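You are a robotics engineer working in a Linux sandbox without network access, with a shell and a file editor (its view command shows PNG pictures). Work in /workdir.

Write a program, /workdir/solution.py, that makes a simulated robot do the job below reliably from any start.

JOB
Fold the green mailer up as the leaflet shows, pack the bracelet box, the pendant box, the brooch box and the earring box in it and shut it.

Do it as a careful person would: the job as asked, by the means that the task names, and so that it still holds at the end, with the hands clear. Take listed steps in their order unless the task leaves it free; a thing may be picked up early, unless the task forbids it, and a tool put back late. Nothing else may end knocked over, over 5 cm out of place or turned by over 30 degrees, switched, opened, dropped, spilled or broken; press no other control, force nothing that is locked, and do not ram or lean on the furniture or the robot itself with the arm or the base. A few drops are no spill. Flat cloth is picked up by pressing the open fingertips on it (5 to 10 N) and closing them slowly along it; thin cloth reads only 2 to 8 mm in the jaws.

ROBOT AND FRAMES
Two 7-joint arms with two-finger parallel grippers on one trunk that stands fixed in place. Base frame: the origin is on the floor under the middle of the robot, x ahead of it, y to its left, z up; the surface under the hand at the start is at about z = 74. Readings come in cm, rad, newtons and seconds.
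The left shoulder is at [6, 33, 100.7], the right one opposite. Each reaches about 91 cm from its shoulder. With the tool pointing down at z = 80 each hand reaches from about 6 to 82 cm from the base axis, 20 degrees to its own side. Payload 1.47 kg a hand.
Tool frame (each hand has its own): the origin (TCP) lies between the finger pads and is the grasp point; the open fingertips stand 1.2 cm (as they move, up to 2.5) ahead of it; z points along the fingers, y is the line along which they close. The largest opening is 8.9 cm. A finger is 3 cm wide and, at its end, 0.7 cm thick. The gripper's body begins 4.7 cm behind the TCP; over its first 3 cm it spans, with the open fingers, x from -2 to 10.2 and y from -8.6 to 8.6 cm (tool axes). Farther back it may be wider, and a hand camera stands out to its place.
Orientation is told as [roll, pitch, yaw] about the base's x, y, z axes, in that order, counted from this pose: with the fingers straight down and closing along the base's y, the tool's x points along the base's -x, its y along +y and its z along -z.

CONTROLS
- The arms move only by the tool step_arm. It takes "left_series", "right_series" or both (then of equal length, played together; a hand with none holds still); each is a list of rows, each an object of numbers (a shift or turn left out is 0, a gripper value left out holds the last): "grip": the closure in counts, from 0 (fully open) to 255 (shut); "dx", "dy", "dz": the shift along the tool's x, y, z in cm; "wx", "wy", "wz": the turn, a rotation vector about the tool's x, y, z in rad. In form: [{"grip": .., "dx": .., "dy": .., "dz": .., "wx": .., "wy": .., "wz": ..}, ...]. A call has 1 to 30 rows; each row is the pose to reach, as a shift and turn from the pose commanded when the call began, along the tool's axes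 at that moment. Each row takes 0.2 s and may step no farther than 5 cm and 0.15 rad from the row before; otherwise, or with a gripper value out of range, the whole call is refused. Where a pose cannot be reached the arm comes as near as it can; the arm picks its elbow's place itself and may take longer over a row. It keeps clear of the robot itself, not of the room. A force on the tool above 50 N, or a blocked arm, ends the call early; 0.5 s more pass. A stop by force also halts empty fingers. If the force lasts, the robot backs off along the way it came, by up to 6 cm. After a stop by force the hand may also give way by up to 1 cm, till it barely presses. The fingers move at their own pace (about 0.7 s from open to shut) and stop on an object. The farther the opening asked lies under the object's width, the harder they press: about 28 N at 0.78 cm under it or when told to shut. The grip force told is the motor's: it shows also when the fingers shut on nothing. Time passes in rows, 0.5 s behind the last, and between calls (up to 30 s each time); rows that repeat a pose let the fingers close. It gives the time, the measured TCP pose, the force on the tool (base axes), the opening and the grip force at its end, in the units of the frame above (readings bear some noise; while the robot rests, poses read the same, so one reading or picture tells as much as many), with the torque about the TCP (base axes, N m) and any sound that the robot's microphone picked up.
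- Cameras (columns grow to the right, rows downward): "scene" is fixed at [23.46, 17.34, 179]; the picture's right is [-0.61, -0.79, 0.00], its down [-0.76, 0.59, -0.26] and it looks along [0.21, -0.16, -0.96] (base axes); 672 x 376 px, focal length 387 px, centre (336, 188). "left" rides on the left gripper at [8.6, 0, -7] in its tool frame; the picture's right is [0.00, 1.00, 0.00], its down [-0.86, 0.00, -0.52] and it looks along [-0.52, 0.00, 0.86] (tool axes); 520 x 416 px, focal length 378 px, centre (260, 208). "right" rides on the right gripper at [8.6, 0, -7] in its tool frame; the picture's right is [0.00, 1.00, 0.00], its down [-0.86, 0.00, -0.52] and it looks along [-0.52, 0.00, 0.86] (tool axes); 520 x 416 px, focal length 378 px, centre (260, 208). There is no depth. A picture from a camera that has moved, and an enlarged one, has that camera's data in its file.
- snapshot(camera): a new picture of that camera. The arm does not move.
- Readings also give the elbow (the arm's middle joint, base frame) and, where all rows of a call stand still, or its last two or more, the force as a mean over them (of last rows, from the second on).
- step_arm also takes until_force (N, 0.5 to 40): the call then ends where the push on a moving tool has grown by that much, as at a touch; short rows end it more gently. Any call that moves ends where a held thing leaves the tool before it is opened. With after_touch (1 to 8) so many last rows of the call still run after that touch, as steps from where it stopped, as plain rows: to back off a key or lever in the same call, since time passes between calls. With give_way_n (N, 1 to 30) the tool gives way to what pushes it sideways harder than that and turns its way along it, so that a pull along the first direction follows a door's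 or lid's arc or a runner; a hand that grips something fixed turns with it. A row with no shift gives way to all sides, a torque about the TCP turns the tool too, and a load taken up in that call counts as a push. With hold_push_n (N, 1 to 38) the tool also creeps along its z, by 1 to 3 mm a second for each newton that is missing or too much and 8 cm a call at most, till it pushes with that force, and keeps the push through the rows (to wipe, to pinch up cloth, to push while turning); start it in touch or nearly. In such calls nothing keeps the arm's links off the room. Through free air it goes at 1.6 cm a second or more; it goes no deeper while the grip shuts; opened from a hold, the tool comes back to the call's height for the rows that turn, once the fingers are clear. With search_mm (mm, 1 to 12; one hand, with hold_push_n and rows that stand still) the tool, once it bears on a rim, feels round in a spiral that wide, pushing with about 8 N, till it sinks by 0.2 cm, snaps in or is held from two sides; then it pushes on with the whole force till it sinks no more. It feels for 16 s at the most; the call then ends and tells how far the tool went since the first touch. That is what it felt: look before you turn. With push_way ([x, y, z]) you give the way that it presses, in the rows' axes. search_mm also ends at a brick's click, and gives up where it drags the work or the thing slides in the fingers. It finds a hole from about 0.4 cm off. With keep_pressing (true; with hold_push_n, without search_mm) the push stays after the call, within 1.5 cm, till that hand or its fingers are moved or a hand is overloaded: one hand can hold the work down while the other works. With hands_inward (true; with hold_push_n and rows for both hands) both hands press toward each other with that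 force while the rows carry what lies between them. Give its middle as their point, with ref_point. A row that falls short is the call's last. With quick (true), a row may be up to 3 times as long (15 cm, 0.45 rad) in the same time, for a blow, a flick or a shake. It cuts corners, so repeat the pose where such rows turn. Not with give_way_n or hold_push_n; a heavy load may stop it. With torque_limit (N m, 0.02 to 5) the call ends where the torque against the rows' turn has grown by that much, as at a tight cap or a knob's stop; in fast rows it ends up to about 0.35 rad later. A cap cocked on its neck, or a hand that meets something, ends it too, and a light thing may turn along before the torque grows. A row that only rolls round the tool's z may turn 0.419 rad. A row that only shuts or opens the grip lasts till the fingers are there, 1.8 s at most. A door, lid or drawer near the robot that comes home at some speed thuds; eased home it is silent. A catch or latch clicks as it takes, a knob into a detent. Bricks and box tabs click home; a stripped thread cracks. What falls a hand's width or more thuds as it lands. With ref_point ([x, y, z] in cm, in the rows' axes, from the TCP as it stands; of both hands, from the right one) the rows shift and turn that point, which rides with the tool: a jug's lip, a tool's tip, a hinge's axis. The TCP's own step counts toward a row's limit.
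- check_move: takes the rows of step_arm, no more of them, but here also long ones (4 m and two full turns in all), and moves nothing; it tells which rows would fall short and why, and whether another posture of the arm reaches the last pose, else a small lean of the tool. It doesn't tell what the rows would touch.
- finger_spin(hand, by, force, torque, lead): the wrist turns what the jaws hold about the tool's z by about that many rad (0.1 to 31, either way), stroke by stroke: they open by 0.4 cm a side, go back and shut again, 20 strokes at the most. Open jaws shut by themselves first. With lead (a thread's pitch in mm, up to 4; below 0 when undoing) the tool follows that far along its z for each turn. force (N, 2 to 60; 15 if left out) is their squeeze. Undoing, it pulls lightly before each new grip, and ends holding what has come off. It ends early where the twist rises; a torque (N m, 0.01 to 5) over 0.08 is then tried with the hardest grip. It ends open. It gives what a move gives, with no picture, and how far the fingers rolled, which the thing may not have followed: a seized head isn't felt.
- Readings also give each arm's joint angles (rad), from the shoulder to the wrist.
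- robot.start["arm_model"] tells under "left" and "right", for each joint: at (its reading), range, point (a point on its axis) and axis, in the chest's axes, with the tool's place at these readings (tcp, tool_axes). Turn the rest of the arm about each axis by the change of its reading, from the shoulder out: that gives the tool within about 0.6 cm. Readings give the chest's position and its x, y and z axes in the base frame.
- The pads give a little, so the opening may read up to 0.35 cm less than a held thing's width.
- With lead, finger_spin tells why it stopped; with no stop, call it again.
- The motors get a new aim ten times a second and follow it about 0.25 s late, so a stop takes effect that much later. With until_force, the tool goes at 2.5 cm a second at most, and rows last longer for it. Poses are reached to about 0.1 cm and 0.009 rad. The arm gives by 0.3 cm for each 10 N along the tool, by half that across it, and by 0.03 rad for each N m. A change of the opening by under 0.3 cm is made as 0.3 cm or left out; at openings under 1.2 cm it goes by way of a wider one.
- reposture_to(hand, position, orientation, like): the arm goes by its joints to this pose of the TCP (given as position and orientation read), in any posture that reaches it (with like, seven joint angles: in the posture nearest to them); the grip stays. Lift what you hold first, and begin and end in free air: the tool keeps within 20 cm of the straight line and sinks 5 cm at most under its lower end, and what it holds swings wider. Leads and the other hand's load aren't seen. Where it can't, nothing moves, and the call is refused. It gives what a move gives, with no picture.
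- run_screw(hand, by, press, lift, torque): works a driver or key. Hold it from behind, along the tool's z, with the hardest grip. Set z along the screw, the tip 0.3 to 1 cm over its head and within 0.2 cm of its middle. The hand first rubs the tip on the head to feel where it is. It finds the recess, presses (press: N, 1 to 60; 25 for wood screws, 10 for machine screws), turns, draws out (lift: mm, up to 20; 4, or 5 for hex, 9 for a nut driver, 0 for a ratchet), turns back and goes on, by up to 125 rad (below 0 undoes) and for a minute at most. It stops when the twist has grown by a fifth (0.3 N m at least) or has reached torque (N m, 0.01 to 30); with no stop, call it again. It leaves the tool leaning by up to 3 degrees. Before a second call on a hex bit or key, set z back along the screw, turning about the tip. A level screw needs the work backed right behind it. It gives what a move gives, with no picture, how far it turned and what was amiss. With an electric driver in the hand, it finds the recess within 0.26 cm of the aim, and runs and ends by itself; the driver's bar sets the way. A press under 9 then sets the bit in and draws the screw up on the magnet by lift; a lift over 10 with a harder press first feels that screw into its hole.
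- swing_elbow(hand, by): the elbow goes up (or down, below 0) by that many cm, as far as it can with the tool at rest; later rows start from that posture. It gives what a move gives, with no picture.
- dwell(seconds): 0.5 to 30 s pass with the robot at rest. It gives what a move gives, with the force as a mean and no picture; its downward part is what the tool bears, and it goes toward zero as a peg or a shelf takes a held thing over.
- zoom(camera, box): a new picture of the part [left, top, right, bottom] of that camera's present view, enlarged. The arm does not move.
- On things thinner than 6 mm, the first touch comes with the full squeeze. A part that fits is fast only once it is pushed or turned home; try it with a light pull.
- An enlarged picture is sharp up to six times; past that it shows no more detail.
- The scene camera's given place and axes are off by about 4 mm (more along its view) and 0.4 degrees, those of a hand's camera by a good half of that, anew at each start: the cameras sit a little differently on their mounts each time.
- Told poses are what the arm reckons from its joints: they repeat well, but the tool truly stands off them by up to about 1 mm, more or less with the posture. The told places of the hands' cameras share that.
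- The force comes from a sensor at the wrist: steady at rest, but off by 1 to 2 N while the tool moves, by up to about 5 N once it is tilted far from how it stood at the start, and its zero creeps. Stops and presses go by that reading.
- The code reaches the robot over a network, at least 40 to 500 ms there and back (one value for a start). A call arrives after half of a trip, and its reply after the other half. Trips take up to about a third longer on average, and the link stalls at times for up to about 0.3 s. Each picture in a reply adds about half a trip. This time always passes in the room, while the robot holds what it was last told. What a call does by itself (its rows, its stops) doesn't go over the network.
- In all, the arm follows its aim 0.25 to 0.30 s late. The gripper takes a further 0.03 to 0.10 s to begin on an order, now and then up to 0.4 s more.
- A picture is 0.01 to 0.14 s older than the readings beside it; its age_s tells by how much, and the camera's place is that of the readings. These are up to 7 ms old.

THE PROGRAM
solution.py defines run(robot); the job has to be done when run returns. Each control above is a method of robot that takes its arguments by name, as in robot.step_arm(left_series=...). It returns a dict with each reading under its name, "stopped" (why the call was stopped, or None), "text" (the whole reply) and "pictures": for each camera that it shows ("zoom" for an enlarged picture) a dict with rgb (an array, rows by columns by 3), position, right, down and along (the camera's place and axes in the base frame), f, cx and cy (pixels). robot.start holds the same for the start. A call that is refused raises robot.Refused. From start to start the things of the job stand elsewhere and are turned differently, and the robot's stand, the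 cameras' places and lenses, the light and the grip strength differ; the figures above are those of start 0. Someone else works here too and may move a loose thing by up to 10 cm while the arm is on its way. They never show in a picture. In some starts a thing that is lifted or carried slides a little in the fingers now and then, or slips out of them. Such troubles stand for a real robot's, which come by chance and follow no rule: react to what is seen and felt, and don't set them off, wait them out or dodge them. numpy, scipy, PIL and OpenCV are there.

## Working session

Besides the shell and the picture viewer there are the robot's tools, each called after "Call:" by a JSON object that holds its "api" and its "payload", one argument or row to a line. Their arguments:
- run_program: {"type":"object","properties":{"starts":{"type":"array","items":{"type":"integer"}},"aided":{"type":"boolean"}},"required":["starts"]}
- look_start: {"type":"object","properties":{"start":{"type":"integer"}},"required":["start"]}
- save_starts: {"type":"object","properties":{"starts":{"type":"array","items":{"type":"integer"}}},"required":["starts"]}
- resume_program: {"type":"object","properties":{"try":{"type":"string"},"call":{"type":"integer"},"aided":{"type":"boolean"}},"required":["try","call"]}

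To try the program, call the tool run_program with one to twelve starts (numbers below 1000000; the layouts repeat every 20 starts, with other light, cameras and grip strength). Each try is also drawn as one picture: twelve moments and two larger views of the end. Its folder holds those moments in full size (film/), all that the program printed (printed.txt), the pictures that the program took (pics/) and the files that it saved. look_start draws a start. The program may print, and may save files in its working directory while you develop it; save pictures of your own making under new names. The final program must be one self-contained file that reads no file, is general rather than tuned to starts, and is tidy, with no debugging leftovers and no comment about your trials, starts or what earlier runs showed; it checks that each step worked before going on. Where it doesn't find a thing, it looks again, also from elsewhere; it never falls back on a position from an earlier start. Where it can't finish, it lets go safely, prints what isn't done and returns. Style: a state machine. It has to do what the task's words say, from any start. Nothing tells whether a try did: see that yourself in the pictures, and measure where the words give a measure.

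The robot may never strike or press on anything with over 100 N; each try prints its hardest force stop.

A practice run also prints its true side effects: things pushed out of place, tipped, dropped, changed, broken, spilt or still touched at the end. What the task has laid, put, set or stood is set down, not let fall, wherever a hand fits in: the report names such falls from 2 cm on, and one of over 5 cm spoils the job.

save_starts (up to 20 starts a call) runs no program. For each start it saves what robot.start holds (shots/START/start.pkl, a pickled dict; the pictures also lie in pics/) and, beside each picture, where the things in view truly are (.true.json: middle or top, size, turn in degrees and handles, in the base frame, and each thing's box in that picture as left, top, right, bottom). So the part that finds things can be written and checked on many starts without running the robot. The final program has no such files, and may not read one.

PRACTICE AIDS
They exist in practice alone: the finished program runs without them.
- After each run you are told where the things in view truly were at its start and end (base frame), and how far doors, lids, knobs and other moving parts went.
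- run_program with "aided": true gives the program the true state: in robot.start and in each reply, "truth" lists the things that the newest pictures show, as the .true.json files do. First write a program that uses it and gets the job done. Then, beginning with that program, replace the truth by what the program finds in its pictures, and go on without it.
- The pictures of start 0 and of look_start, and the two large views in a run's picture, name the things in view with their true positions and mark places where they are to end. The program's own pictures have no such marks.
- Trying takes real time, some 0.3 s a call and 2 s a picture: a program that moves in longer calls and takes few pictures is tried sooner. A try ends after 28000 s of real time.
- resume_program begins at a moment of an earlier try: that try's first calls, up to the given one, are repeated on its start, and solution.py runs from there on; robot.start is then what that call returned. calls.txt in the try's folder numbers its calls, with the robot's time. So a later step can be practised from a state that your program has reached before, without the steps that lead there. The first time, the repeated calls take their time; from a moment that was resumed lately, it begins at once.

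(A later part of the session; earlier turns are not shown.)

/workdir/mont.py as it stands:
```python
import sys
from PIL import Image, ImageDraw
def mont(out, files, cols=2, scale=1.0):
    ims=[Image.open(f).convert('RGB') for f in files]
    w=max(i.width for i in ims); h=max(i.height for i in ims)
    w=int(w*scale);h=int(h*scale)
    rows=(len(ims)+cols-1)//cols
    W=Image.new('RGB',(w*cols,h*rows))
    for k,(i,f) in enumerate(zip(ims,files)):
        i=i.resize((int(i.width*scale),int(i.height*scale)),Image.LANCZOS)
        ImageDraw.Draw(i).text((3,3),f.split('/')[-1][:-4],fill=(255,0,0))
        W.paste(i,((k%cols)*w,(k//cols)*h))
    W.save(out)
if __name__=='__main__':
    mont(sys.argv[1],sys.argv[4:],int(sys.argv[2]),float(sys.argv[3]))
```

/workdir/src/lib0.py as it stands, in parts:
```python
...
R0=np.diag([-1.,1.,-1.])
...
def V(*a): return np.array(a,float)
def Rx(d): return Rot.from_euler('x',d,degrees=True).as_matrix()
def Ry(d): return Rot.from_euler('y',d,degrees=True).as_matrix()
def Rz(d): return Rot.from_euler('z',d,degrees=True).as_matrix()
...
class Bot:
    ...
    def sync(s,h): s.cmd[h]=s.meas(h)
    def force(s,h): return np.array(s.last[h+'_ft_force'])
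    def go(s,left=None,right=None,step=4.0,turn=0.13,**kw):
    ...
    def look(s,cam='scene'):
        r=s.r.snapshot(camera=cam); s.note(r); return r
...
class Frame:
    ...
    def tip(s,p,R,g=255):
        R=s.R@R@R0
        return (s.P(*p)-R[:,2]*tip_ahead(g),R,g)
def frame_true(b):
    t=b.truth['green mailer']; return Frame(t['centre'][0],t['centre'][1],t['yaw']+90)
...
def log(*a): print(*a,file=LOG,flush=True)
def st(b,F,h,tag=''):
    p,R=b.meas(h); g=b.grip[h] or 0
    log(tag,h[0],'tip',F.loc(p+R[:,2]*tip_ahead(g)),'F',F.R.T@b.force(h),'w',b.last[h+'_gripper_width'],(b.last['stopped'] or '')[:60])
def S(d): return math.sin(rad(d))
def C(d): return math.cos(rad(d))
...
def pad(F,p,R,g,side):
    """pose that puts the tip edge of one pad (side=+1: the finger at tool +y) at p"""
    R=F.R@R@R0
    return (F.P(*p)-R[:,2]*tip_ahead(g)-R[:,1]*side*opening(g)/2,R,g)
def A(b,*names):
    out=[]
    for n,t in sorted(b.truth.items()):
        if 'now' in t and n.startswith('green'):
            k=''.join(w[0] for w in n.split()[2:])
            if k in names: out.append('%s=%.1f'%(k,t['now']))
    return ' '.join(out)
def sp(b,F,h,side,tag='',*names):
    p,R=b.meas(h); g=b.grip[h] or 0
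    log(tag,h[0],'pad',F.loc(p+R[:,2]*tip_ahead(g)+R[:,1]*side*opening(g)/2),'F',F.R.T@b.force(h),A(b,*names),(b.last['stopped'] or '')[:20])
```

```bash
cd /workdir; d=$(ls -d runs/* | tail -1); cat $d/log.txt | sed 's/  */ /g'
```

```text
 l tip [2.22 7.83 0.26] F [-8.8 7.2 29. ] w 0.0 
-13.0 r pad [-13.06 -3.96 0.1 ] F [-0.2 0.1 0.1] fw=0.0 
-12.9 r pad [-12.93 -3.96 0.08] F [0. 0.1 0. ] fw=0.0 
-12.8 r pad [-12.89 -3.96 0.1 ] F [-1.6 -0.2 0.3] fw=0.0 
-12.7 r pad [-12.83 -3.97 0.05] F [-2.4 -0.4 0.3] fw=0.0 
-12.6 r pad [-12.79 -4. 0.07] F [-4.4 -1.4 1.3] fw=0.0 
-12.5 r pad [-12.66 -4.09 0.05] F [-4.3 -1.1 0.9] fw=-0.0 
-12.4 r pad [-12.64 -4.1 0.05] F [-4.9 -1.6 1.6] fw=-0.0 
-12.3 r pad [-12.57 -4.13 -0. ] F [-5.6 -2.1 1.7] fw=-0.0 
-12.2 r pad [-12.49 -4.15 -0. ] F [-6. -2.1 2.7] fw=-0.0 
-12.1 r pad [-12.47 -4.14 -0. ] F [-7.4 -4.1 3.8] fw=-0.0 
2 r pad [-12.32 -4.24 0.07] F [-5.4 -2.4 0.1] fw=0.8 
4 r pad [-12.25 -4.23 0.27] F [-4.7 -2.1 -0.8] fw=2.4 
7 r pad [-12.2 -4.15 0.69] F [-3.4 0.1 -0.2] fw=2.8 
10 r pad [-11.91 -3.94 1.02] F [-0.1 -0.2 0.4] fw=0.7 
15 r pad [-11.84 -3.91 1.55] F [-0.2 -0.2 0.2] fw=0.7 
20 r pad [-11.62 -3.97 2.03] F [-0.1 -0.2 0.1] fw=0.7 
25 r pad [-11.43 -3.96 2.54] F [-0.2 -0.1 0.2] fw=0.7 
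30 r pad [-11.24 -3.99 2.99] F [-0.3 0. 0. ] fw=0.7 
-11 r pad [-11.04 -4. 2.63] F [-0.2 -0.1 0.3] fw=0.7 
-10.5 r pad [-10.51 -3.98 2.62] F [-0.1 -0.1 0.1] fw=0.7 
-10 r pad [-10.02 -4. 2.63] F [-0.1 0. 0.2] fw=0.7 
-9.5 r pad [-9.49 -3.99 2.57] F [-0.4 0. 0.1] fw=0.7 
-11.5 r pad [-11.5 -3.95 2.63] F [-0.1 0. 0. ] fw=0.7 
-9 r pad [-9. -3.97 2.96] F [-0.4 -0.2 0. ] fw=0.7 
-11 r pad [-11.04 -4.02 3.03] F [0. 0. 0.1] fw=0.7 
-8 r pad [-7.96 -3.97 3.5 ] F [-0.1 -0.3 0. ] fw=0.7 
-11 r pad [-11.03 -3.94 3.47] F [-0.4 0. 0.2] fw=0.7 
-7.3 r pad [-7.29 -3.98 4.01] F [-0.2 -0.2 0. ] fw=0.7 
-11 r pad [-11. -3.97 4.01] F [ 0. -0.3 0. ] fw=0.7 
-6.3 r pad [-6.29 -3.98 3.99] F [-0.3 -0.2 -0.2] fw=0.7 
-10 r pad [-9.99 -3.99 4. ] F [0. 0. 0.1] fw=0.7 
-5.3 r pad [-5.26 -3.94 3.81] F [-0.1 -0.1 0.1] fw=0.7 
-10 r pad [-10.04 -3.95 3.99] F [ 0. -0.1 0. ] fw=0.7 
-4.3 r pad [-4.31 -4. 3.46] F [0.1 0.1 0.1] fw=0.7 
-9 r pad [-8.99 -4.01 3.94] F [-0.1 -0.3 0.4] fw=0.7 
-3.3 r pad [-3.31 -4.02 3.02] F [-0.4 -0.1 0. ] fw=0.7 
-9 r pad [-9.04 -3.98 4. ] F [-0.1 -0.2 0.3] fw=0.7 
fw=0.7
fw=0.7
fw=0.7
{'name': 'green mailer', 'centre': [41.7, 2.2, 74.1], 'size': [19.6, 11.3, 0.3], 'yaw': -89.0, 'tilt': 0, 'foot_top_z': [74.0, 74.3]}
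```

```bash
cd /workdir; pip list 2>/dev/null | tr -s ' ' | tr '\n' ';'; which gcc g++ cc; cat > src/e2.py <<'EOF'
def run(robot):
    b=Bot(robot); F=frame_true(b); N=('fw',)
    T=Ry(-8)@Rz(-90); g=140; H=Ry(12)@Rz(179)
    b.go(left=[F.tip((4,12,20),Rz(90),0),F.tip((4,0,8),H,0),F.tip((4,0,1.1),H,0)],right=[F.tip((-12,-14,20),I,g),pad(F,(-12.3,-3,8),T,g,-1),pad(F,(-12.3,-3,.6),T,g,-1)])
    log(b.last['text'])
    b.go(left=[F.tip((4,0,.65),H,0)],right=[pad(F,(-11.8,-3,.12),T,g,-1)],step=0.2)
    r=b.go(left=[b.cmd['left']]*8,hold_push_n=30,keep_pressing=True); st(b,F,'left')
    z=0.12; x=-11.6
    while b.force('right')[0]>-7 and x<-10:
        b.go(right=[pad(F,(x,-3,z),T,g,-1)]); sp(b,F,'right',-1,round(x,1),*N); x+=0.15
    b.look('right')
    L=5.85
    for a in (2,4,7,10,15,20,25,30):
        b.go(right=[pad(F,(x+L*(1-C(a)),-3,z+L*S(a)),T,g,-1)],step=.2); sp(b,F,'right',-1,a,*N)
    b.look('right')
    for xx in (-10,-9.5):
        b.go(right=[pad(F,(xx,-3,2.8),T,g,-1)],step=.2); sp(b,F,'right',-1,xx,*N)
    g=0
    for xx,zz in ((-9.5,2.8),(-11.3,1.5),(-9,2.5),(-11,2),(-8,3),(-11,2.5),(-7,3.5),(-11,2.5),(-5.8,4),(-10,3),(-4.8,3.8),(-10,3),(-3.8,3.5),(-9,3),(-2.8,3.),(-9,3)):
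        b.go(right=[pad(F,(xx,-3,zz),T,60,-1)],step=.5); sp(b,F,'right',-1,xx,*N)
    for k in range(3):
        robot.dwell(seconds=20); b.look('right'); log(A(b,'fw'))
    log(b.truth['green mailer'])
EOF
cat src/lib0.py src/e2.py > solution.py
```

```text
which: no gcc in (/usr/local/sbin:/usr/local/bin:/usr/sbin:/usr/bin:/sbin:/bin)
which: no g++ in (/usr/local/sbin:/usr/local/bin:/usr/sbin:/usr/bin:/sbin:/bin)
which: no cc in (/usr/local/sbin:/usr/local/bin:/usr/sbin:/usr/bin:/sbin:/bin)
```

Call:
{"api": "run_program", "payload": {
  "starts": [18],
  "aided": true
}}

```text
start 18: the program ran to its end; ended at 131 s after 49 calls; force stops 0; side effects: mailer is still touched; mailer back is still touched; picture: runs/009_start18/film.png
truly, at the start (base frame, cm): green mailer middle [40.9, 2.6, 74.1], turned -90.0 degrees; bracelet box middle [55.2, 19.9, 74.8], turned 167.0 degrees; green mailer inside top [41.3, 2.6, 74.3], turned -90.0 degrees; pendant box middle [33.6, -35.7, 74.8], turned -130.0 degrees; brooch box middle [65.1, -29.6, 74.8], turned 153.0 degrees; earring box middle [62.6, 28.1, 74.8], turned -103.0 degrees; green mailer left wall top middle [40.9, 18.7, 74.1], turned to 0.0 degrees (shut 90.0, open 0.0); green mailer left inner wall middle [41.0, 21.9, 74.1], turned to 0.0 degrees (shut 90.0, open 0.0); green mailer left outer wall middle [40.9, 15.4, 74.1], turned to -0.0 degrees (shut 90.0, open 0.0); green mailer left back ear middle [49.4, 14.6, 74.1], turned to 0.0 degrees (shut 90.0, open 0.0); green mailer left front ear middle [32.5, 14.6, 74.1], turned to -0.0 degrees (shut 90.0, open 0.0); green mailer right inner wall middle [40.8, -16.7, 74.1], turned to 0.0 degrees (shut 90.0, open 0.0); green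 mailer right wall top middle [40.8, -13.5, 74.1], turned to 0.0 degrees (shut 90.0, open 0.0); green mailer left lid wing middle [58.1, 13.4, 74.1], turned to 0.0 degrees (shut 90.0, open 0.0); green mailer right outer wall middle [40.9, -10.2, 74.1], turned to -0.0 degrees (shut 90.0, open 0.0); green mailer back wall middle [49.5, 2.6, 74.1], turned to -0.0 degrees (shut 90.0, open 0.0)
truly, at the end (base frame, cm): green mailer middle [41.2, 2.4, 74.2], turned -90.0 degrees; bracelet box middle [55.2, 19.9, 74.8], turned 167.0 degrees; green mailer inside top [41.6, 2.4, 74.3], turned -90.0 degrees; pendant box middle [33.6, -35.7, 74.8], turned -130.0 degrees; brooch box middle [65.1, -29.6, 74.8], turned 153.0 degrees; earring box middle [62.6, 28.1, 74.8], turned -103.0 degrees; green mailer back wall middle [49.8, 2.4, 74.1], turned to 0.0 degrees (shut 90.0, open 0.0); green mailer front wall middle [32.6, 2.3, 74.2], turned to -0.0 degrees (shut 90.0, open 0.0); green mailer right front ear middle [32.7, -9.6, 74.2], turned to 0.0 degrees (shut 90.0, open 0.0); green mailer right back ear middle [49.7, -9.6, 74.2], turned to 0.0 degrees (shut 90.0, open 0.0); green mailer left back ear middle [49.6, 14.4, 74.2], turned to 0.0 degrees (shut 90.0, open 0.0); green mailer lid middle [58.2, 2.4, 74.1], turned to -0.0 degrees (shut 90.0, open 0.0); green mailer right outer wall middle [41.2, -10.4, 74.2], turned to 0.0 degrees (shut 90.0, open 0.0); green mailer left outer wall middle [41.2, 15.2, 74.2], turned to 0.0 degrees (shut 90.0, open 0.0); green mailer right wall top middle [41.2, -13.7, 74.2], turned to -0.0 degrees (shut 90.0, open 0.0); green mailer left wall top middle [41.2, 18.4, 74.2], turned to -0.0 degrees (shut 90.0, open 0.0)
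truly, parts that move: green mailer left wall top turns from 90 (shut) to 0 (open) degrees: 0 at the start, 0 to 0 on the way, -0 at the end; green mailer left inner wall turns from 90 (shut) to 0 (open) degrees: 0 at the start, 0 to 0 on the way, 0 at the end; green mailer left outer wall turns from 90 (shut) to 0 (open) degrees: -0 at the start, -0 to -0 on the way, 0 at the end; green mailer left back ear turns from 90 (shut) to 0 (open) degrees: 0 at the start, 0 to 0 on the way, 0 at the end; green mailer left front ear turns from 90 (shut) to 0 (open) degrees: -0 at the start, -0 to -0 on the way, -0 at the end; green mailer right inner wall turns from 90 (shut) to 0 (open) degrees: 0 at the start, 0 to 0 on the way, 0 at the end; green mailer right wall top turns from 90 (shut) to 0 (open) degrees: 0 at the start, 0 to 0 on the way, -0 at the end; green mailer left lid wing turns from 90 (shut) to 0 (open) degrees: 0 at the start, 0 to 0 on the way, 0 at the end
```

```bash
cd /workdir; d=$(ls -d runs/* | tail -1); cat $d/log.txt | sed 's/  */ /g' | grep -v "chest\|torque\|grip_f\|ft_f"
```

```text
time_s: 6.9
left_position: [45.2, 2.62, 76.31]
left_orientation: [0.005, -0.208, 3.121]
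left_gripper_width: 8.87
left_joint angles: [0.674, 0.508, -0.061, 1.958, 0.199, 0.855, 0.452]
left_elbow: [20.9, 21.51, 123.69]
right_position: [30.48, -0.32, 77.23]
right_orientation: [0.14, -0.003, -1.572]
right_gripper_width: 4.01
right_joint angles: [1.22, 0.161, -0.26, 2.543, -0.208, 0.374, -0.417]
right_elbow: [10.6, -24.4, 128.78]
left joints allow a turn about the tool's z of: [4.363, -2.967]
right joints allow a turn about the tool's z of: [4.363, -2.793]
 l tip [ 4.07 -0.1 0.48] F [-7.7 7. 33.5] w 8.97 
-11.6 r pad [-11.64 -2.94 0.2 ] F [-1. 0. 1.6] fw=-0.0 
-11.4 r pad [-11.56 -2.96 0.31] F [-2.6 0.1 3.5] fw=-0.0 
-11.3 r pad [-11.46 -2.95 0.33] F [-2.9 -0.5 4.8] fw=-0.0 
-11.1 r pad [-11.26 -2.91 0.37] F [-2.6 -0.3 3.9] fw=-0.0 
-11.0 r pad [-11.14 -2.88 0.34] F [-2.5 -0.2 4.1] fw=-0.0 
-10.8 r pad [-10.94 -2.92 0.35] F [-2.2 0.4 3.9] fw=-0.0 
-10.7 r pad [-10.82 -2.92 0.35] F [-2.4 -0.1 3.9] fw=-0.0 
-10.5 r pad [-10.74 -2.92 0.34] F [-3.5 0. 4.6] fw=-0.0 
-10.4 r pad [-10.49 -2.94 0.4 ] F [-2.7 -0.2 5.5] fw=-0.0 
-10.2 r pad [-10.36 -2.93 0.35] F [-2.8 -0.1 4.4] fw=-0.0 
-10.1 r pad [-10.31 -2.94 0.32] F [-4.4 -0.8 5.1] fw=-0.0 
2 r pad [-9.93 -2.99 0.43] F [ 1. -0.1 0.6] fw=-0.0 
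4 r pad [-9.97 -2.99 0.49] F [ 0. -0.2 0.5] fw=-0.0 
7 r pad [-9.89 -2.96 0.87] F [0. 0. 0.1] fw=-0.0 
10 r pad [-9.82 -2.99 1.11] F [0. 0.1 0.1] fw=-0.0 
15 r pad [-9.7 -3. 1.66] F [ 0. -0.1 -0.1] fw=-0.0 
20 r pad [-9.51 -2.99 2.16] F [-0.2 0. -0.2] fw=-0.0 
25 r pad [-9.35 -2.96 2.61] F [-0.1 -0.2 -0.1] fw=-0.0 
30 r pad [-9.14 -3.02 3.04] F [-0.1 0.1 0.2] fw=-0.0 
-10 r pad [-10.01 -3.01 2.79] F [ 0. -0.1 0.2] fw=-0.0 
-9.5 r pad [-9.55 -3. 2.85] F [-0.3 -0.1 0.1] fw=-0.0 
-9.5 r pad [-9.52 -2.94 2.87] F [-0.2 -0.1 0.2] fw=-0.0 
-11.3 r pad [-11.33 -2.96 1.53] F [-0.3 -0.1 0.2] fw=-0.0 
-9 r pad [-8.93 -2.99 2.52] F [-0.3 0. 0.1] fw=-0.0 
-11 r pad [-11.04 -2.95 2.02] F [ 0. -0.2 0. ] fw=-0.0 
-8 r pad [-7.98 -2.99 3.01] F [-0.3 -0.1 0.1] fw=-0.0 
-11 r pad [-11.04 -2.96 2.47] F [-0.1 0.1 0. ] fw=-0.0 
-7 r pad [-7.02 -2.97 3.48] F [-0.3 0. -0.1] fw=-0.0 
-11 r pad [-10.95 -2.96 2.56] F [-0.2 0.1 0. ] fw=-0.0 
-5.8 r pad [-6.25 -2.97 3.71] F [-10.6 -0.4 -1.2] fw=-0.0 
-10 r pad [-10.05 -2.97 3.04] F [-0.1 -0.2 0.2] fw=-0.0 
-4.8 r pad [-6.19 -2.94 3.46] F [-10.9 -0.7 0.4] fw=-0.0 
-10 r pad [-10.98 -2.93 2.89] F [-0.1 0. 0.3] fw=-0.0 
-3.8 r pad [-6.17 -2.88 3.14] F [-11.4 -1. 2.3] fw=-0.0 
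-9 r pad [-10.9 -2.98 2.85] F [-0.1 -0.1 0.2] fw=-0.0 
-2.8 r pad [-6.14 -2.83 2.67] F [-11.7 -0.9 1.7] fw=-0.0 
-9 r pad [-11.87 -3.02 2.8 ] F [-0.5 -0.3 0.1] fw=-0.0 
fw=-0.0
fw=-0.0
fw=-0.0
{'name': 'green mailer', 'centre': [41.2, 2.4, 74.2], 'size': [19.6, 11.3, 0.3], 'yaw': -90.0, 'tilt': 0, 'foot_top_z': [74.0, 74.3]}
```

```bash
cd /workdir; cat >> src/lib0.py <<'EOF'
def proj(pic,P):
    d=np.asarray(P,float)-np.array(pic['position']); z=d@np.array(pic['along'])
    return np.stack([pic['cx']+pic['f']*(d@np.array(pic['right']))/z, pic['cy']+pic['f']*(d@np.array(pic['down']))/z],-1)
def zoom_at(b,cam,P,half):
    pic=b.look(cam)['pictures'][cam]; u,v=proj(pic,P); h,w=pic['rgb'].shape[:2]
    k=pic['f']*half/np.linalg.norm(np.array(P)-pic['position'])
    r=b.r.zoom(camera=cam,box=[int(max(0,u-k*w/h)),int(max(0,v-k)),int(min(w,u+k*w/h)),int(min(h,v+k))]); return r['pictures']['zoom']
EOF
cat > src/e2.py <<'EOF'
def run(robot):
    b=Bot(robot); F=Frame(0,0,0,0)
    # left camera looks level toward -y at the right gripper
    L=Rx(-90+31)@Rz(-90)@R0
    L=Rz(-90)@Ry(-59)@R0
    pl=V(42,8,92)
    r=robot.reposture_to(hand='left',position=list(pl),orientation=list(Rot.from_matrix(L@R0.T).as_euler('xyz'))); b.last=r; b.sync('left')
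    pic=b.look('left')['pictures']['left']; c=np.array(pic['position']); log(c,pic['along'],pic['down'])
    tip=c+np.array(pic['along'])*24
    for yaw,g in ((-90,200),(-90,0),(0,255)):
        b.go(right=[F.tip(tip+V(0,-8,0),Rz(yaw),g),F.tip(tip,Rz(yaw),g)]); robot.dwell(seconds=1)
        log(b.last['text'])
        zoom_at(b,'left',tip+V(0,0,1.),2.2 if g else 5)
        zoom_at(b,'left',tip+V(0,0,6),9)
EOF
cat src/lib0.py src/e2.py > solution.py
```

```text
(no output)
```

Call:
{"api": "run_program", "payload": {
  "starts": [18]
}}

```text
start 18: the program ran to its end; ended at 20 s after 20 calls; force stops 0; side effects: none; picture: runs/010_start18/film.png
truly, at the start (base frame, cm): green mailer middle [40.9, 2.6, 74.1], turned -90.0 degrees; bracelet box middle [55.2, 19.9, 74.8], turned 167.0 degrees; green mailer inside top [41.3, 2.6, 74.3], turned -90.0 degrees; pendant box middle [33.6, -35.7, 74.8], turned -130.0 degrees; brooch box middle [65.1, -29.6, 74.8], turned 153.0 degrees; earring box middle [62.6, 28.1, 74.8], turned -103.0 degrees; green mailer left wall top middle [40.9, 18.7, 74.1], turned to 0.0 degrees (shut 90.0, open 0.0); green mailer left inner wall middle [41.0, 21.9, 74.1], turned to 0.0 degrees (shut 90.0, open 0.0); green mailer left outer wall middle [40.9, 15.4, 74.1], turned to -0.0 degrees (shut 90.0, open 0.0); green mailer left back ear middle [49.4, 14.6, 74.1], turned to 0.0 degrees (shut 90.0, open 0.0); green mailer left front ear middle [32.5, 14.6, 74.1], turned to -0.0 degrees (shut 90.0, open 0.0); green mailer right inner wall middle [40.8, -16.7, 74.1], turned to 0.0 degrees (shut 90.0, open 0.0); green mailer right wall top middle [40.8, -13.5, 74.1], turned to 0.0 degrees (shut 90.0, open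 0.0); green mailer left lid wing middle [58.1, 13.4, 74.1], turned to 0.0 degrees (shut 90.0, open 0.0); green mailer right outer wall middle [40.9, -10.2, 74.1], turned to -0.0 degrees (shut 90.0, open 0.0); green mailer back wall middle [49.5, 2.6, 74.1], turned to -0.0 degrees (shut 90.0, open 0.0)
truly, at the end (base frame, cm): green mailer middle [40.9, 2.6, 74.1], turned -90.0 degrees; bracelet box middle [55.2, 19.9, 74.8], turned 167.0 degrees; green mailer inside top [41.3, 2.6, 74.3], turned -90.0 degrees; pendant box middle [33.6, -35.7, 74.8], turned -130.0 degrees; brooch box middle [65.1, -29.6, 74.8], turned 153.0 degrees; earring box middle [62.6, 28.1, 74.8], turned -103.0 degrees; green mailer right outer wall middle [40.9, -10.2, 74.1], turned to -0.0 degrees (shut 90.0, open 0.0); green mailer right wall top middle [40.8, -13.5, 74.1], turned to 0.0 degrees (shut 90.0, open 0.0); green mailer right back ear middle [49.3, -9.4, 74.1], turned to 0.0 degrees (shut 90.0, open 0.0); green mailer left outer wall middle [40.9, 15.4, 74.1], turned to -0.0 degrees (shut 90.0, open 0.0); green mailer right front ear middle [32.4, -9.3, 74.1], turned to -0.0 degrees (shut 90.0, open 0.0); green mailer back wall middle [49.5, 2.6, 74.1], turned to -0.0 degrees (shut 90.0, open 0.0); green mailer right inner wall middle [40.8, -16.7, 74.1], turned to 0.0 degrees (shut 90.0, open 0.0); green mailer left back ear middle [49.4, 14.6, 74.1], turned to 0.0 degrees (shut 90.0, open 0.0); green mailer left wall top middle [40.9, 18.7, 74.1], turned to 0.0 degrees (shut 90.0, open 0.0); green mailer front wall middle [32.3, 2.6, 74.1], turned to 0.0 degrees (shut 90.0, open 0.0)
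truly, parts that move: green mailer left wall top turns from 90 (shut) to 0 (open) degrees: 0 at the start, 0 to 0 on the way, 0 at the end; green mailer left inner wall turns from 90 (shut) to 0 (open) degrees: 0 at the start, 0 to 0 on the way, 0 at the end; green mailer left outer wall turns from 90 (shut) to 0 (open) degrees: -0 at the start, -0 to -0 on the way, -0 at the end; green mailer left back ear turns from 90 (shut) to 0 (open) degrees: 0 at the start, 0 to 0 on the way, 0 at the end; green mailer left front ear turns from 90 (shut) to 0 (open) degrees: -0 at the start, -0 to -0 on the way, -0 at the end; green mailer right inner wall turns from 90 (shut) to 0 (open) degrees: 0 at the start, 0 to 0 on the way, 0 at the end; green mailer right wall top turns from 90 (shut) to 0 (open) degrees: 0 at the start, 0 to 0 on the way, 0 at the end; green mailer left lid wing turns from 90 (shut) to 0 (open) degrees: 0 at the start, 0 to 0 on the way, 0 at the end
```

```bash
cd /workdir; d=$(ls -d runs/* | tail -1); cat $d/log.txt | sed 's/  */ /g' | grep  "^\[\|t_position\|right_or\|right_gripper"; python3 mont.py v/a.png 3 1 $(ls $d/pics/*zoom.png)
```

```text
[41.94 18.51 88.22] [ 0. -1. 0.] [0.01 0. 1. ]
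left_position: [41.99, 8.0, 92.02]
right_position: [42.04, -5.45, 90.83]
right_orientation: [-0.002, 0.0, -1.571]
right_gripper_width: 1.88
left_position: [42.0, 8.0, 92.01]
right_position: [42.02, -5.5, 89.47]
right_orientation: [-0.002, -0.003, -1.573]
right_gripper_width: 8.87
left_position: [42.0, 8.0, 92.01]
right_position: [42.02, -5.45, 90.66]
right_orientation: [0.0, 0.003, -0.002]
right_gripper_width: 0.0
```

View /workdir/v/a.png

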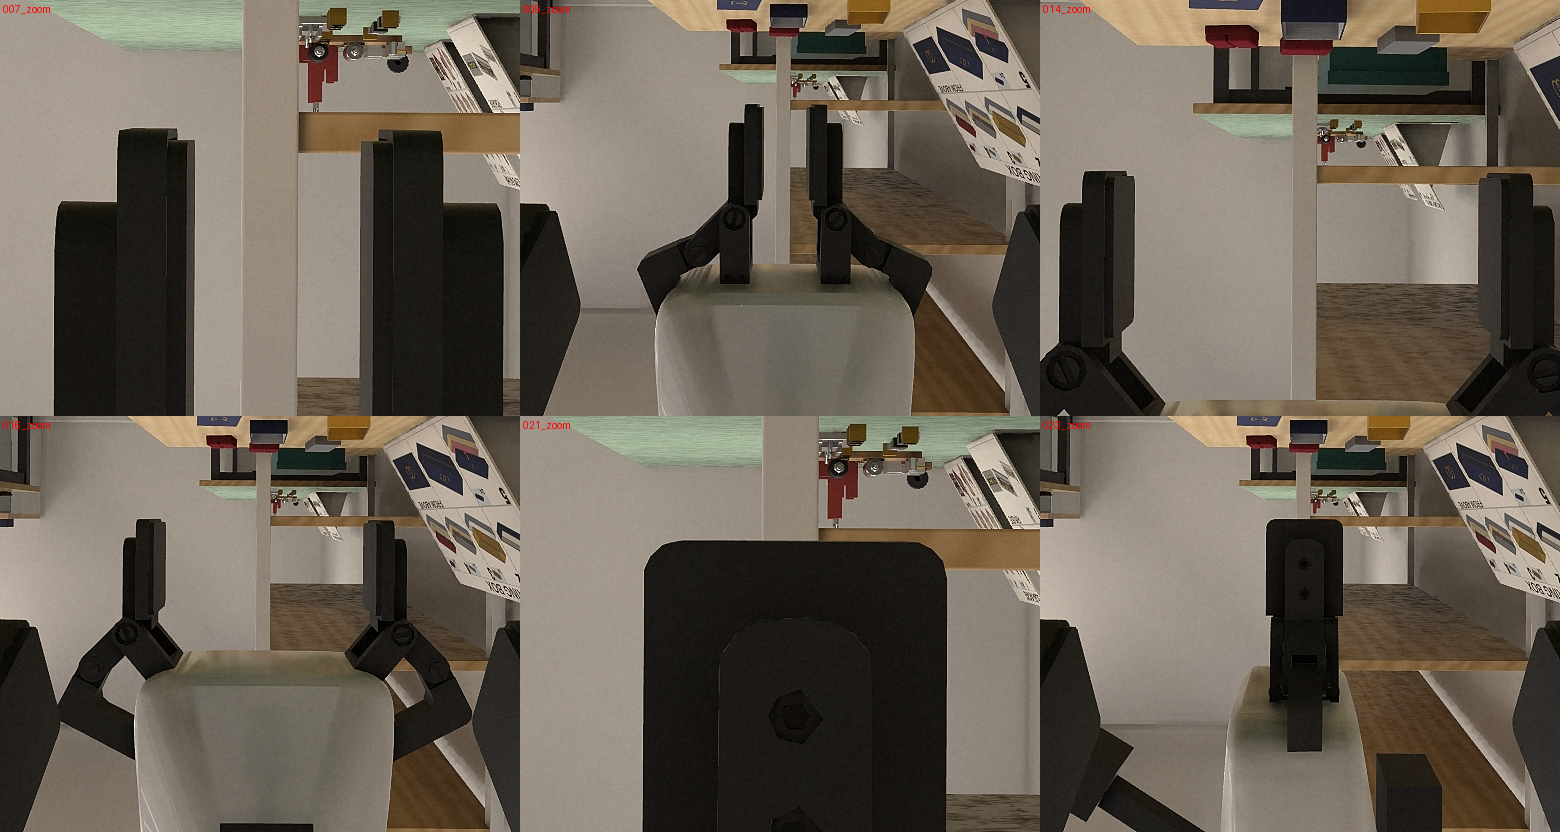

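```bash
cd /workdir; cat > src/e2.py <<'EOF'
def run(robot):
    b=Bot(robot); F=frame_true(b); N=('fw',)
    T=Ry(-3.5)@Rz(-90); g=0; H=Ry(25)@Rz(179)
    b.go(left=[F.tip((7,12,20),Rz(90),0),F.tip((7,0,8),H,0),F.tip((7,0,1.3),H,0)],right=[F.tip((-12,-14,20),I,g),pad(F,(-12.3,-3,8),T,g,-1),pad(F,(-12.3,-3,.6),T,g,-1)])
    b.go(left=[F.tip((7,0,.9),H,0)],right=[pad(F,(-11.8,-3,.12),T,g,-1)],step=0.2)
    r=b.go(left=[b.cmd['left']]*8,hold_push_n=25,keep_pressing=True,push_way=list((F.R@H@R0).T@V(0,0,-1))); st(b,F,'left')
    z=-0.05; x=-11.6
    while b.force('right')[0]>-9 and x<-10:
        b.go(right=[pad(F,(x,-3,z),T,g,-1)]); sp(b,F,'right',-1,round(x,1),*N); x+=0.15
    L=5.85
    for a in (2,4,7,10,15,20,25,30):
        b.go(right=[pad(F,(x+L*(1-C(a)),-3,z+L*S(a)),T,g,-1)],step=.2); sp(b,F,'right',-1,a,*N)
    b.look('right')
    T=Ry(-15)@Rz(-90)
    b.go(right=[pad(F,(-9.9,-3,2.8),T,g,-1)],step=.2); sp(b,F,'right',-1,'',*N)
    for xx,zz in ((-9.5,2.8),(-11.3,1.5),(-9,2.5),(-11,2),(-8,3),(-11,2.5),(-7,3.5),(-11,2.5),(-5.8,4),(-10,3),(-4.8,3.8),(-10,3),(-3.8,3.5),(-9,3),(-2.8,3.),(-9,3)):
        b.go(right=[pad(F,(xx,-3,zz),T,g,-1)],step=.5); sp(b,F,'right',-1,xx,*N)
    for k in range(3):
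        robot.dwell(seconds=20); b.look('right'); log(A(b,'fw'))
    log(b.truth['green mailer'])
EOF
cat src/lib0.py src/e2.py > solution.py
```

```text
(no output)
```

Call:
{"api": "run_program", "payload": {
  "starts": [18],
  "aided": true
}}

```text
start 18: the program ran to its end; ended at 127 s after 44 calls; force stops 0; side effects: mailer back is still touched; picture: runs/011_start18/film.png
truly, at the start (base frame, cm): green mailer middle [40.9, 2.6, 74.1], turned -90.0 degrees; bracelet box middle [55.2, 19.9, 74.8], turned 167.0 degrees; green mailer inside top [41.3, 2.6, 74.3], turned -90.0 degrees; pendant box middle [33.6, -35.7, 74.8], turned -130.0 degrees; brooch box middle [65.1, -29.6, 74.8], turned 153.0 degrees; earring box middle [62.6, 28.1, 74.8], turned -103.0 degrees; green mailer left wall top middle [40.9, 18.7, 74.1], turned to 0.0 degrees (shut 90.0, open 0.0); green mailer left inner wall middle [41.0, 21.9, 74.1], turned to 0.0 degrees (shut 90.0, open 0.0); green mailer left outer wall middle [40.9, 15.4, 74.1], turned to -0.0 degrees (shut 90.0, open 0.0); green mailer left back ear middle [49.4, 14.6, 74.1], turned to 0.0 degrees (shut 90.0, open 0.0); green mailer left front ear middle [32.5, 14.6, 74.1], turned to -0.0 degrees (shut 90.0, open 0.0); green mailer right inner wall middle [40.8, -16.7, 74.1], turned to 0.0 degrees (shut 90.0, open 0.0); green mailer right wall top middle [40.8, -13.5, 74.1], turned to 0.0 degrees (shut 90.0, open 0.0); green mailer left lid wing middle [58.1, 13.4, 74.1], turned to 0.0 degrees (shut 90.0, open 0.0); green mailer right outer wall middle [40.9, -10.2, 74.1], turned to -0.0 degrees (shut 90.0, open 0.0); green mailer back wall middle [49.5, 2.6, 74.1], turned to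 -0.0 degrees (shut 90.0, open 0.0)
truly, at the end (base frame, cm): green mailer middle [41.7, 2.4, 74.2], turned -90.0 degrees; bracelet box middle [55.2, 19.9, 74.8], turned 167.0 degrees; green mailer inside top [42.1, 2.4, 74.3], turned -90.0 degrees; pendant box middle [33.6, -35.7, 74.8], turned -130.0 degrees; brooch box middle [65.1, -29.6, 74.8], turned 153.0 degrees; earring box middle [62.6, 28.1, 74.8], turned -103.0 degrees; green mailer back wall middle [50.4, 2.4, 74.1], turned to -0.0 degrees (shut 90.0, open 0.0); green mailer front wall middle [33.2, 2.3, 74.2], turned to 0.8 degrees (shut 90.0, open 0.0); green mailer lid middle [58.8, 2.5, 74.2], turned to 0.1 degrees (shut 90.0, open 0.0); green mailer right front ear middle [33.3, -9.7, 74.2], turned to -0.0 degrees (shut 90.0, open 0.0); green mailer left back ear middle [50.1, 14.4, 74.2], turned to 0.1 degrees (shut 90.0, open 0.0); green mailer right back ear middle [50.3, -9.6, 74.2], turned to 0.0 degrees (shut 90.0, open 0.0); green mailer right outer wall middle [41.8, -10.4, 74.2], turned to 0.5 degrees (shut 90.0, open 0.0); green mailer left lid wing middle [58.8, 13.3, 74.2], turned to 0.0 degrees (shut 90.0, open 0.0); green mailer right lid wing middle [58.9, -8.4, 74.2], turned to 0.1 degrees (shut 90.0, open 0.0); green mailer left outer wall middle [41.7, 15.2, 74.2], turned to 0.5 degrees (shut 90.0, open 0.0)
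truly, parts that move: green mailer left wall top turns from 90 (shut) to 0 (open) degrees: 0 at the start, 0 to 0 on the way, 0 at the end; green mailer left inner wall turns from 90 (shut) to 0 (open) degrees: 0 at the start, 0 to 0 on the way, 0 at the end; green mailer left outer wall turns from 90 (shut) to 0 (open) degrees: -0 at the start, -0 to 1.3 on the way, 0.5 at the end; green mailer left back ear turns from 90 (shut) to 0 (open) degrees: 0 at the start, 0 to 0.1 on the way, 0.1 at the end; green mailer left front ear turns from 90 (shut) to 0 (open) degrees: -0 at the start, -0 to -0 on the way, -0 at the end; green mailer right inner wall turns from 90 (shut) to 0 (open) degrees: 0 at the start, 0 to 0 on the way, 0 at the end; green mailer right wall top turns from 90 (shut) to 0 (open) degrees: 0 at the start, 0 to 0 on the way, -0 at the end; green mailer left lid wing turns from 90 (shut) to 0 (open) degrees: 0 at the start, 0 to 0 on the way, 0 at the end
```

```bash
cd /workdir; d=$(ls -d runs/* | tail -1); cat $d/log.txt | sed 's/  */ /g' | grep -v "chest\|torque\|grip_f\|ft_f"
```

```text
 l tip [ 7.14 -0.1 0.88] F [-8.2 4.7 25.1] w 8.91 
-11.6 r pad [-11.67 -3.02 0.03] F [-0.4 -0.8 2.6] fw=-0.0 
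-11.4 r pad [-11.49 -2.97 0. ] F [-1.8 -0.5 2.9] fw=-0.0 
-11.3 r pad [-11.42 -2.95 0.02] F [-2.7 -0.4 2.7] fw=-0.0 
-11.1 r pad [-11.39 -2.95 0.02] F [-4.4 -0.7 3.4] fw=-0.0 
-11.0 r pad [-11.32 -3.01 0.03] F [-5.1 -0.2 3.7] fw=-0.0 
-10.8 r pad [-11.27 -3.01 0.02] F [-6.3 -0.5 3.1] fw=-0.0 
-10.7 r pad [-11.2 -3.02 0.02] F [-8.2 -2. 5.3] fw=-0.0 
-10.5 r pad [-11.1 -3.05 0.02] F [-9.2 -2.1 4.3] fw=-0.0 
2 r pad [-10.96 -3.12 0.03] F [-8.7 -1.2 0.4] fw=-0.0 
4 r pad [-10.93 -3.12 0.13] F [-8.5 -1.7 -0.3] fw=-0.0 
7 r pad [-10.88 -3.16 0.44] F [-8.8 -1.2 -0.1] fw=0.2 
10 r pad [-10.84 -3.17 0.75] F [-8.8 -0.9 0.2] fw=0.6 
15 r pad [-10.78 -3.17 1.21] F [-9. -1. 0.2] fw=1.5 
20 r pad [-10.73 -3.19 1.71] F [-11.2 -1. 0.6] fw=2.5 
25 r pad [-10.64 -3.2 2.13] F [-12.7 -1.6 0.9] fw=3.7 
30 r pad [-10.45 -3.16 2.68] F [-13.4 -2.2 1.3] fw=5.0 
 r pad [-10.43 -3.19 2.64] F [-10.1 -1.6 0.7] fw=5.0 
-9.5 r pad [-10.42 -3.19 2.66] F [-15. -1.6 1.6] fw=5.0 
-11.3 r pad [-11.3 -2.99 1.42] F [-0.4 -0.2 0.1] fw=0.8 
-9 r pad [-9.05 -2.96 2.51] F [-0.3 -0.1 0.2] fw=0.8 
-11 r pad [-11.01 -2.99 1.97] F [-0.3 0. 0.4] fw=0.8 
-8 r pad [-7.99 -2.96 3.01] F [-0.3 -0.1 0.3] fw=0.8 
-11 r pad [-11.04 -3.02 2.43] F [-0.2 -0.1 0.1] fw=0.8 
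-7 r pad [-7.02 -2.98 3.45] F [-0.3 0. 0.2] fw=0.8 
-11 r pad [-11.04 -2.96 2.46] F [-0.1 -0.2 0. ] fw=0.8 
-5.8 r pad [-5.82 -2.98 3.93] F [-0.3 -0.1 0. ] fw=0.8 
-10 r pad [-10.03 -2.98 2.97] F [-0.2 0. 0.1] fw=0.8 
-4.8 r pad [-4.81 -3.02 3.73] F [-0.2 -0.1 0.3] fw=0.8 
-10 r pad [-10. -2.99 3.01] F [-0.3 -0.1 0.2] fw=0.8 
-3.8 r pad [-3.82 -3.01 3.48] F [-0.1 -0.3 -0.1] fw=0.8 
-9 r pad [-8.95 -3.01 2.94] F [-0.2 -0.4 0.2] fw=0.8 
-2.8 r pad [-2.8 -2.96 3.01] F [-0.4 -0.2 0.3] fw=0.8 
-9 r pad [-8.98 -3.01 3. ] F [ 0. -0.3 0.1] fw=0.8 
fw=0.8
fw=0.8
fw=0.8
{'name': 'green mailer', 'centre': [41.7, 2.4, 74.2], 'size': [19.6, 11.3, 0.3], 'yaw': -90.0, 'tilt': 0, 'foot_top_z': [74.0, 74.3]}
```

```bash
cd /workdir; cat > src/e2.py <<'EOF'
def run(robot):
    b=Bot(robot); F=frame_true(b); N=('fw',)
    T=Ry(-3.5)@Rz(-90); g=0; H=Ry(25)@Rz(179)
    b.go(left=[F.tip((3.5,12,20),Rz(90),0),F.tip((3.5,3,8),H,0),F.tip((3.5,3,1.3),H,0)],right=[F.tip((-12,-14,20),I,g),pad(F,(-12.3,-6,8),T,g,-1),pad(F,(-12.3,-6,.6),T,g,-1)])
    b.go(left=[F.tip((3.5,3,.9),H,0)],right=[pad(F,(-11.8,-6,.12),T,g,-1)],step=0.2)
    r=b.go(left=[b.cmd['left']]*8,hold_push_n=25,keep_pressing=True,push_way=list((F.R@H@R0).T@V(0,0,-1))); st(b,F,'left')
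    z=-0.05; x=-11.6
    while b.force('right')[0]>-7 and x<-10:
        b.go(right=[pad(F,(x,-6,z),T,g,-1)]); x+=0.15
    L=5.85
    for a in (4,7,10,15,20,25,30):
        b.go(right=[pad(F,(x+L*(1-C(a)),-6,z+L*S(a)),T,g,-1)],step=.2); sp(b,F,'right',-1,a,*N)
    T=Ry(-20)@Rz(-90)
    b.go(right=[pad(F,(-9.9,-6,2.8),T,g,-1)],step=.2); sp(b,F,'right',-1,'',*N)
    for xx,zz in ((-9.2,2.8),(-11.3,1.),(-8.5,2.5),(-11,1.5),(-7.5,2.5),(-11,1.5),(-6.5,3),(-11,2)):
        b.go(right=[pad(F,(xx,-6,zz),T,g,-1)],step=.5); sp(b,F,'right',-1,xx,*N)
    T=Ry(-30)
    b.go(right=[pad(F,(-14,-6,9),Ry(-20)@Rz(-90),g,-1),F.tip((-14,-6,9),T),F.tip((-14,-6,2.5),T)])
    for xx,zz in ((-7.3,3.5),(-11,3),(-6.3,3.8),(-11,3),(-5.3,3.8),(-10,3),(-4.3,3.5),(-9,3),(-3.3,3.),(-9,3)):
        b.go(right=[F.tip((xx,-6,zz),T)],step=.5); sp(b,F,'right',0,xx,*N)
    for k in range(3):
        robot.dwell(seconds=20); b.look('right'); log(A(b,'fw'))
    log(b.truth['green mailer'])
EOF
cat src/lib0.py src/e2.py > solution.py
```

```text
(no output)
```

Call:
{"api": "run_program", "payload": {
  "starts": [18],
  "aided": true
}}

```text
start 18: the program ran to its end; ended at 138 s after 46 calls; force stops 0; side effects: mailer is still touched; picture: runs/012_start18/film.png
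truly, at the start (base frame, cm): green mailer middle [40.9, 2.6, 74.1], turned -90.0 degrees; bracelet box middle [55.2, 19.9, 74.8], turned 167.0 degrees; green mailer inside top [41.3, 2.6, 74.3], turned -90.0 degrees; pendant box middle [33.6, -35.7, 74.8], turned -130.0 degrees; brooch box middle [65.1, -29.6, 74.8], turned 153.0 degrees; earring box middle [62.6, 28.1, 74.8], turned -103.0 degrees; green mailer left wall top middle [40.9, 18.7, 74.1], turned to 0.0 degrees (shut 90.0, open 0.0); green mailer left inner wall middle [41.0, 21.9, 74.1], turned to 0.0 degrees (shut 90.0, open 0.0); green mailer left outer wall middle [40.9, 15.4, 74.1], turned to -0.0 degrees (shut 90.0, open 0.0); green mailer left back ear middle [49.4, 14.6, 74.1], turned to 0.0 degrees (shut 90.0, open 0.0); green mailer left front ear middle [32.5, 14.6, 74.1], turned to -0.0 degrees (shut 90.0, open 0.0); green mailer right inner wall middle [40.8, -16.7, 74.1], turned to 0.0 degrees (shut 90.0, open 0.0); green mailer right wall top middle [40.8, -13.5, 74.1], turned to 0.0 degrees (shut 90.0, open 0.0); green mailer left lid wing middle [58.1, 13.4, 74.1], turned to 0.0 degrees (shut 90.0, open 0.0); green mailer right outer wall middle [40.9, -10.2, 74.1], turned to -0.0 degrees (shut 90.0, open 0.0); green mailer back wall middle [49.5, 2.6, 74.1], turned to -0.0 degrees (shut 90.0, open 0.0)
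truly, at the end (base frame, cm): green mailer middle [41.8, 2.3, 74.1], turned -88.0 degrees; bracelet box middle [55.2, 19.9, 74.8], turned 167.0 degrees; green mailer inside top [42.2, 2.3, 74.3], turned -88.0 degrees; pendant box middle [33.6, -35.7, 74.8], turned -130.0 degrees; brooch box middle [65.1, -29.6, 74.8], turned 153.0 degrees; earring box middle [62.6, 28.1, 74.8], turned -103.0 degrees; green mailer back wall middle [50.4, 2.5, 74.1], turned to 0.0 degrees (shut 90.0, open 0.0); green mailer front wall middle [33.2, 2.0, 74.2], turned to -0.0 degrees (shut 90.0, open 0.0); green mailer right front ear middle [33.7, -9.9, 74.2], turned to 0.0 degrees (shut 90.0, open 0.0); green mailer left back ear middle [49.9, 14.5, 74.2], turned to 0.0 degrees (shut 90.0, open 0.0); green mailer left outer wall middle [41.4, 15.1, 74.2], turned to 0.3 degrees (shut 90.0, open 0.0); green mailer lid middle [58.9, 2.8, 74.2], turned to 0.2 degrees (shut 90.0, open 0.0); green mailer left wall top middle [41.3, 18.4, 74.2], turned to -0.0 degrees (shut 90.0, open 0.0); green mailer right outer wall middle [42.2, -10.5, 74.2], turned to 0.2 degrees (shut 90.0, open 0.0); green mailer left front ear middle [33.0, 14.0, 74.2], turned to 0.0 degrees (shut 90.0, open 0.0); green mailer left lid wing middle [58.6, 13.6, 74.2], turned to 0.0 degrees (shut 90.0, open 0.0)
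truly, parts that move: green mailer left wall top turns from 90 (shut) to 0 (open) degrees: 0 at the start, 0 to 0 on the way, -0 at the end; green mailer left inner wall turns from 90 (shut) to 0 (open) degrees: 0 at the start, 0 to 0 on the way, 0 at the end; green mailer left outer wall turns from 90 (shut) to 0 (open) degrees: -0 at the start, -0 to 1 on the way, 0.3 at the end; green mailer left back ear turns from 90 (shut) to 0 (open) degrees: 0 at the start, 0 to 0 on the way, 0 at the end; green mailer left front ear turns from 90 (shut) to 0 (open) degrees: -0 at the start, -0 to -0 on the way, 0 at the end; green mailer right inner wall turns from 90 (shut) to 0 (open) degrees: 0 at the start, 0 to 0 on the way, -0 at the end; green mailer right wall top turns from 90 (shut) to 0 (open) degrees: 0 at the start, 0 to 0 on the way, -0 at the end; green mailer left lid wing turns from 90 (shut) to 0 (open) degrees: 0 at the start, 0 to 0 on the way, 0 at the end
```

```bash
cd /workdir; d=$(ls -d runs/* | tail -1); cat $d/log.txt | sed 's/  */ /g' | grep -v "chest\|torque\|grip_f\|ft_f"
```

```text
 l tip [3.55 2.89 0.88] F [-8.4 4.8 25.2] w 8.91 
4 r pad [-10.68 -6.24 0.15] F [-6.4 -1.8 -0.2] fw=1.0 
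7 r pad [-10.65 -6.28 0.46] F [-6.8 -2. -0.8] fw=4.0 
10 r pad [-10.58 -6.3 0.76] F [-6.6 -1.8 -1. ] fw=5.1 
15 r pad [-10.53 -6.3 1.18] F [-7.5 -2.2 -0.8] fw=6.0 
20 r pad [-10.4 -6.3 1.66] F [-8.5 -2.1 -0.6] fw=7.0 
25 r pad [-10.31 -6.3 2.05] F [-9.5 -3.2 -0.6] fw=8.1 
30 r pad [-10.17 -6.36 2.58] F [-10.1 -3.3 -0.4] fw=9.4 
 r pad [-9.91 -6.06 2.81] F [-0.2 0.1 0.3] fw=-0.0 
-9.2 r pad [-9.19 -5.97 2.8 ] F [-0.2 -0.1 0.3] fw=-0.0 
-11.3 r pad [-11.33 -6.01 1. ] F [-0.1 -0.1 0.3] fw=-0.0 
-8.5 r pad [-8.53 -6.03 2.54] F [-0.3 0. -0.1] fw=-0.0 
-11 r pad [-11.01 -5.99 1.51] F [-0.2 0.1 0.3] fw=-0.0 
-7.5 r pad [-7.53 -5.99 2.49] F [-0.3 -0.1 0.1] fw=-0.0 
-11 r pad [-11.05 -6.04 1.54] F [-0.3 -0.2 0.2] fw=-0.0 
-6.5 r pad [-6.52 -6. 3.02] F [-0.3 0.1 0.1] fw=-0.0 
-11 r pad [-11.03 -6.01 1.96] F [ 0. -0.2 0.1] fw=-0.0 
-7.3 r pad [-7.34 -6.05 3.52] F [-0.3 -0.1 0.2] fw=-0.0 
-11 r pad [-11.07 -6.04 2.99] F [ 0. -0.2 0. ] fw=-0.0 
-6.3 r pad [-6.29 -5.96 3.86] F [-0.4 -0.5 0. ] fw=-0.0 
-11 r pad [-10.98 -5.97 3.01] F [-0.2 0. 0.5] fw=-0.0 
-5.3 r pad [-5.35 -6.03 3.8 ] F [-0.6 -0.4 0.4] fw=-0.0 
-10 r pad [-10.05 -6.03 3. ] F [ 0.2 -0.2 0.2] fw=-0.0 
-4.3 r pad [-4.25 -6.08 3.54] F [-0.4 -0.3 0. ] fw=-0.0 
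-9 r pad [-9.08 -6.01 3.02] F [-0.3 -0.3 0.2] fw=-0.0 
-3.3 r pad [-3.24 -6. 3.01] F [-0.2 -0.2 0.1] fw=-0.0 
-9 r pad [-9.04 -6.05 3.02] F [-0.2 -0.4 0.2] fw=-0.0 
fw=-0.0
fw=-0.0
fw=-0.0
{'name': 'green mailer', 'centre': [41.8, 2.3, 74.1], 'size': [19.6, 11.3, 0.3], 'yaw': -88.0, 'tilt': 0, 'foot_top_z': [74.0, 74.3]}
```

```bash
cd /workdir; cat > src/e2.py <<'EOF'
def run(robot):
    b=Bot(robot); F=frame_true(b); N=('fw',)
    T=Ry(-3.5)@Rz(90); g=0; H=Rx(-22)@Rz(-90); gh=80; Y=-6.5
    b.go(left=[F.tip((0,20,24),Rz(90),gh),F.tip((0,20,24),Rz(180),gh),F.tip((0.5,4,8),H,gh),F.tip((0.5,4,1.3),H,gh)],right=[F.tip((-6,-16,22),Rz(-90),g),F.tip((-6,-16,22),Rz(-180),g),pad(F,(-12.3,Y,8),T,g,1),pad(F,(-12.3,Y,.6),T,g,1)])
    log(b.last['text'])
    b.go(left=[F.tip((0.5,4,.8),H,gh)],right=[pad(F,(-11.8,Y,.12),T,g,1)],step=0.2)
    r=b.go(left=[b.cmd['left']]*8,hold_push_n=30,keep_pressing=True,push_way=list((F.R@H@R0).T@V(0,0,-1))); st(b,F,'left')
    z=-0.05; x=-11.6
    while b.force('right')[0]>-7 and x<-10:
        b.go(right=[pad(F,(x,Y,z),T,g,1)]); x+=0.15
    L=5.85
    for a in (4,7,10,15,20,25,30,35):
        b.go(right=[pad(F,(x+L*(1-C(a)),Y,z+L*S(a)),T,g,1)],step=.2); sp(b,F,'right',1,a,*N)
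    T=Ry(-15)@Rz(90)
    for xx,zz in ((-8.8,2.9),(-8.5,2.8),(-11.3,1.),(-8.5,2.5),(-7.5,2.5),(-11,1.5),(-6.5,3),(-11,2),(-5.5,3),(-11,2),(-4.5,3),(-10,2.5),(-3.5,3),(-9.5,2.5),(-2.5,3),(-9,2.5)):
        b.go(right=[pad(F,(xx,Y,zz),T,g,1)],step=.5); sp(b,F,'right',1,xx,*N)
    for k in range(3):
        robot.dwell(seconds=20); b.look('right'); log(A(b,'fw'))
    log(b.truth['green mailer'])
EOF
cat src/lib0.py src/e2.py > solution.py
```

```text
(no output)
```

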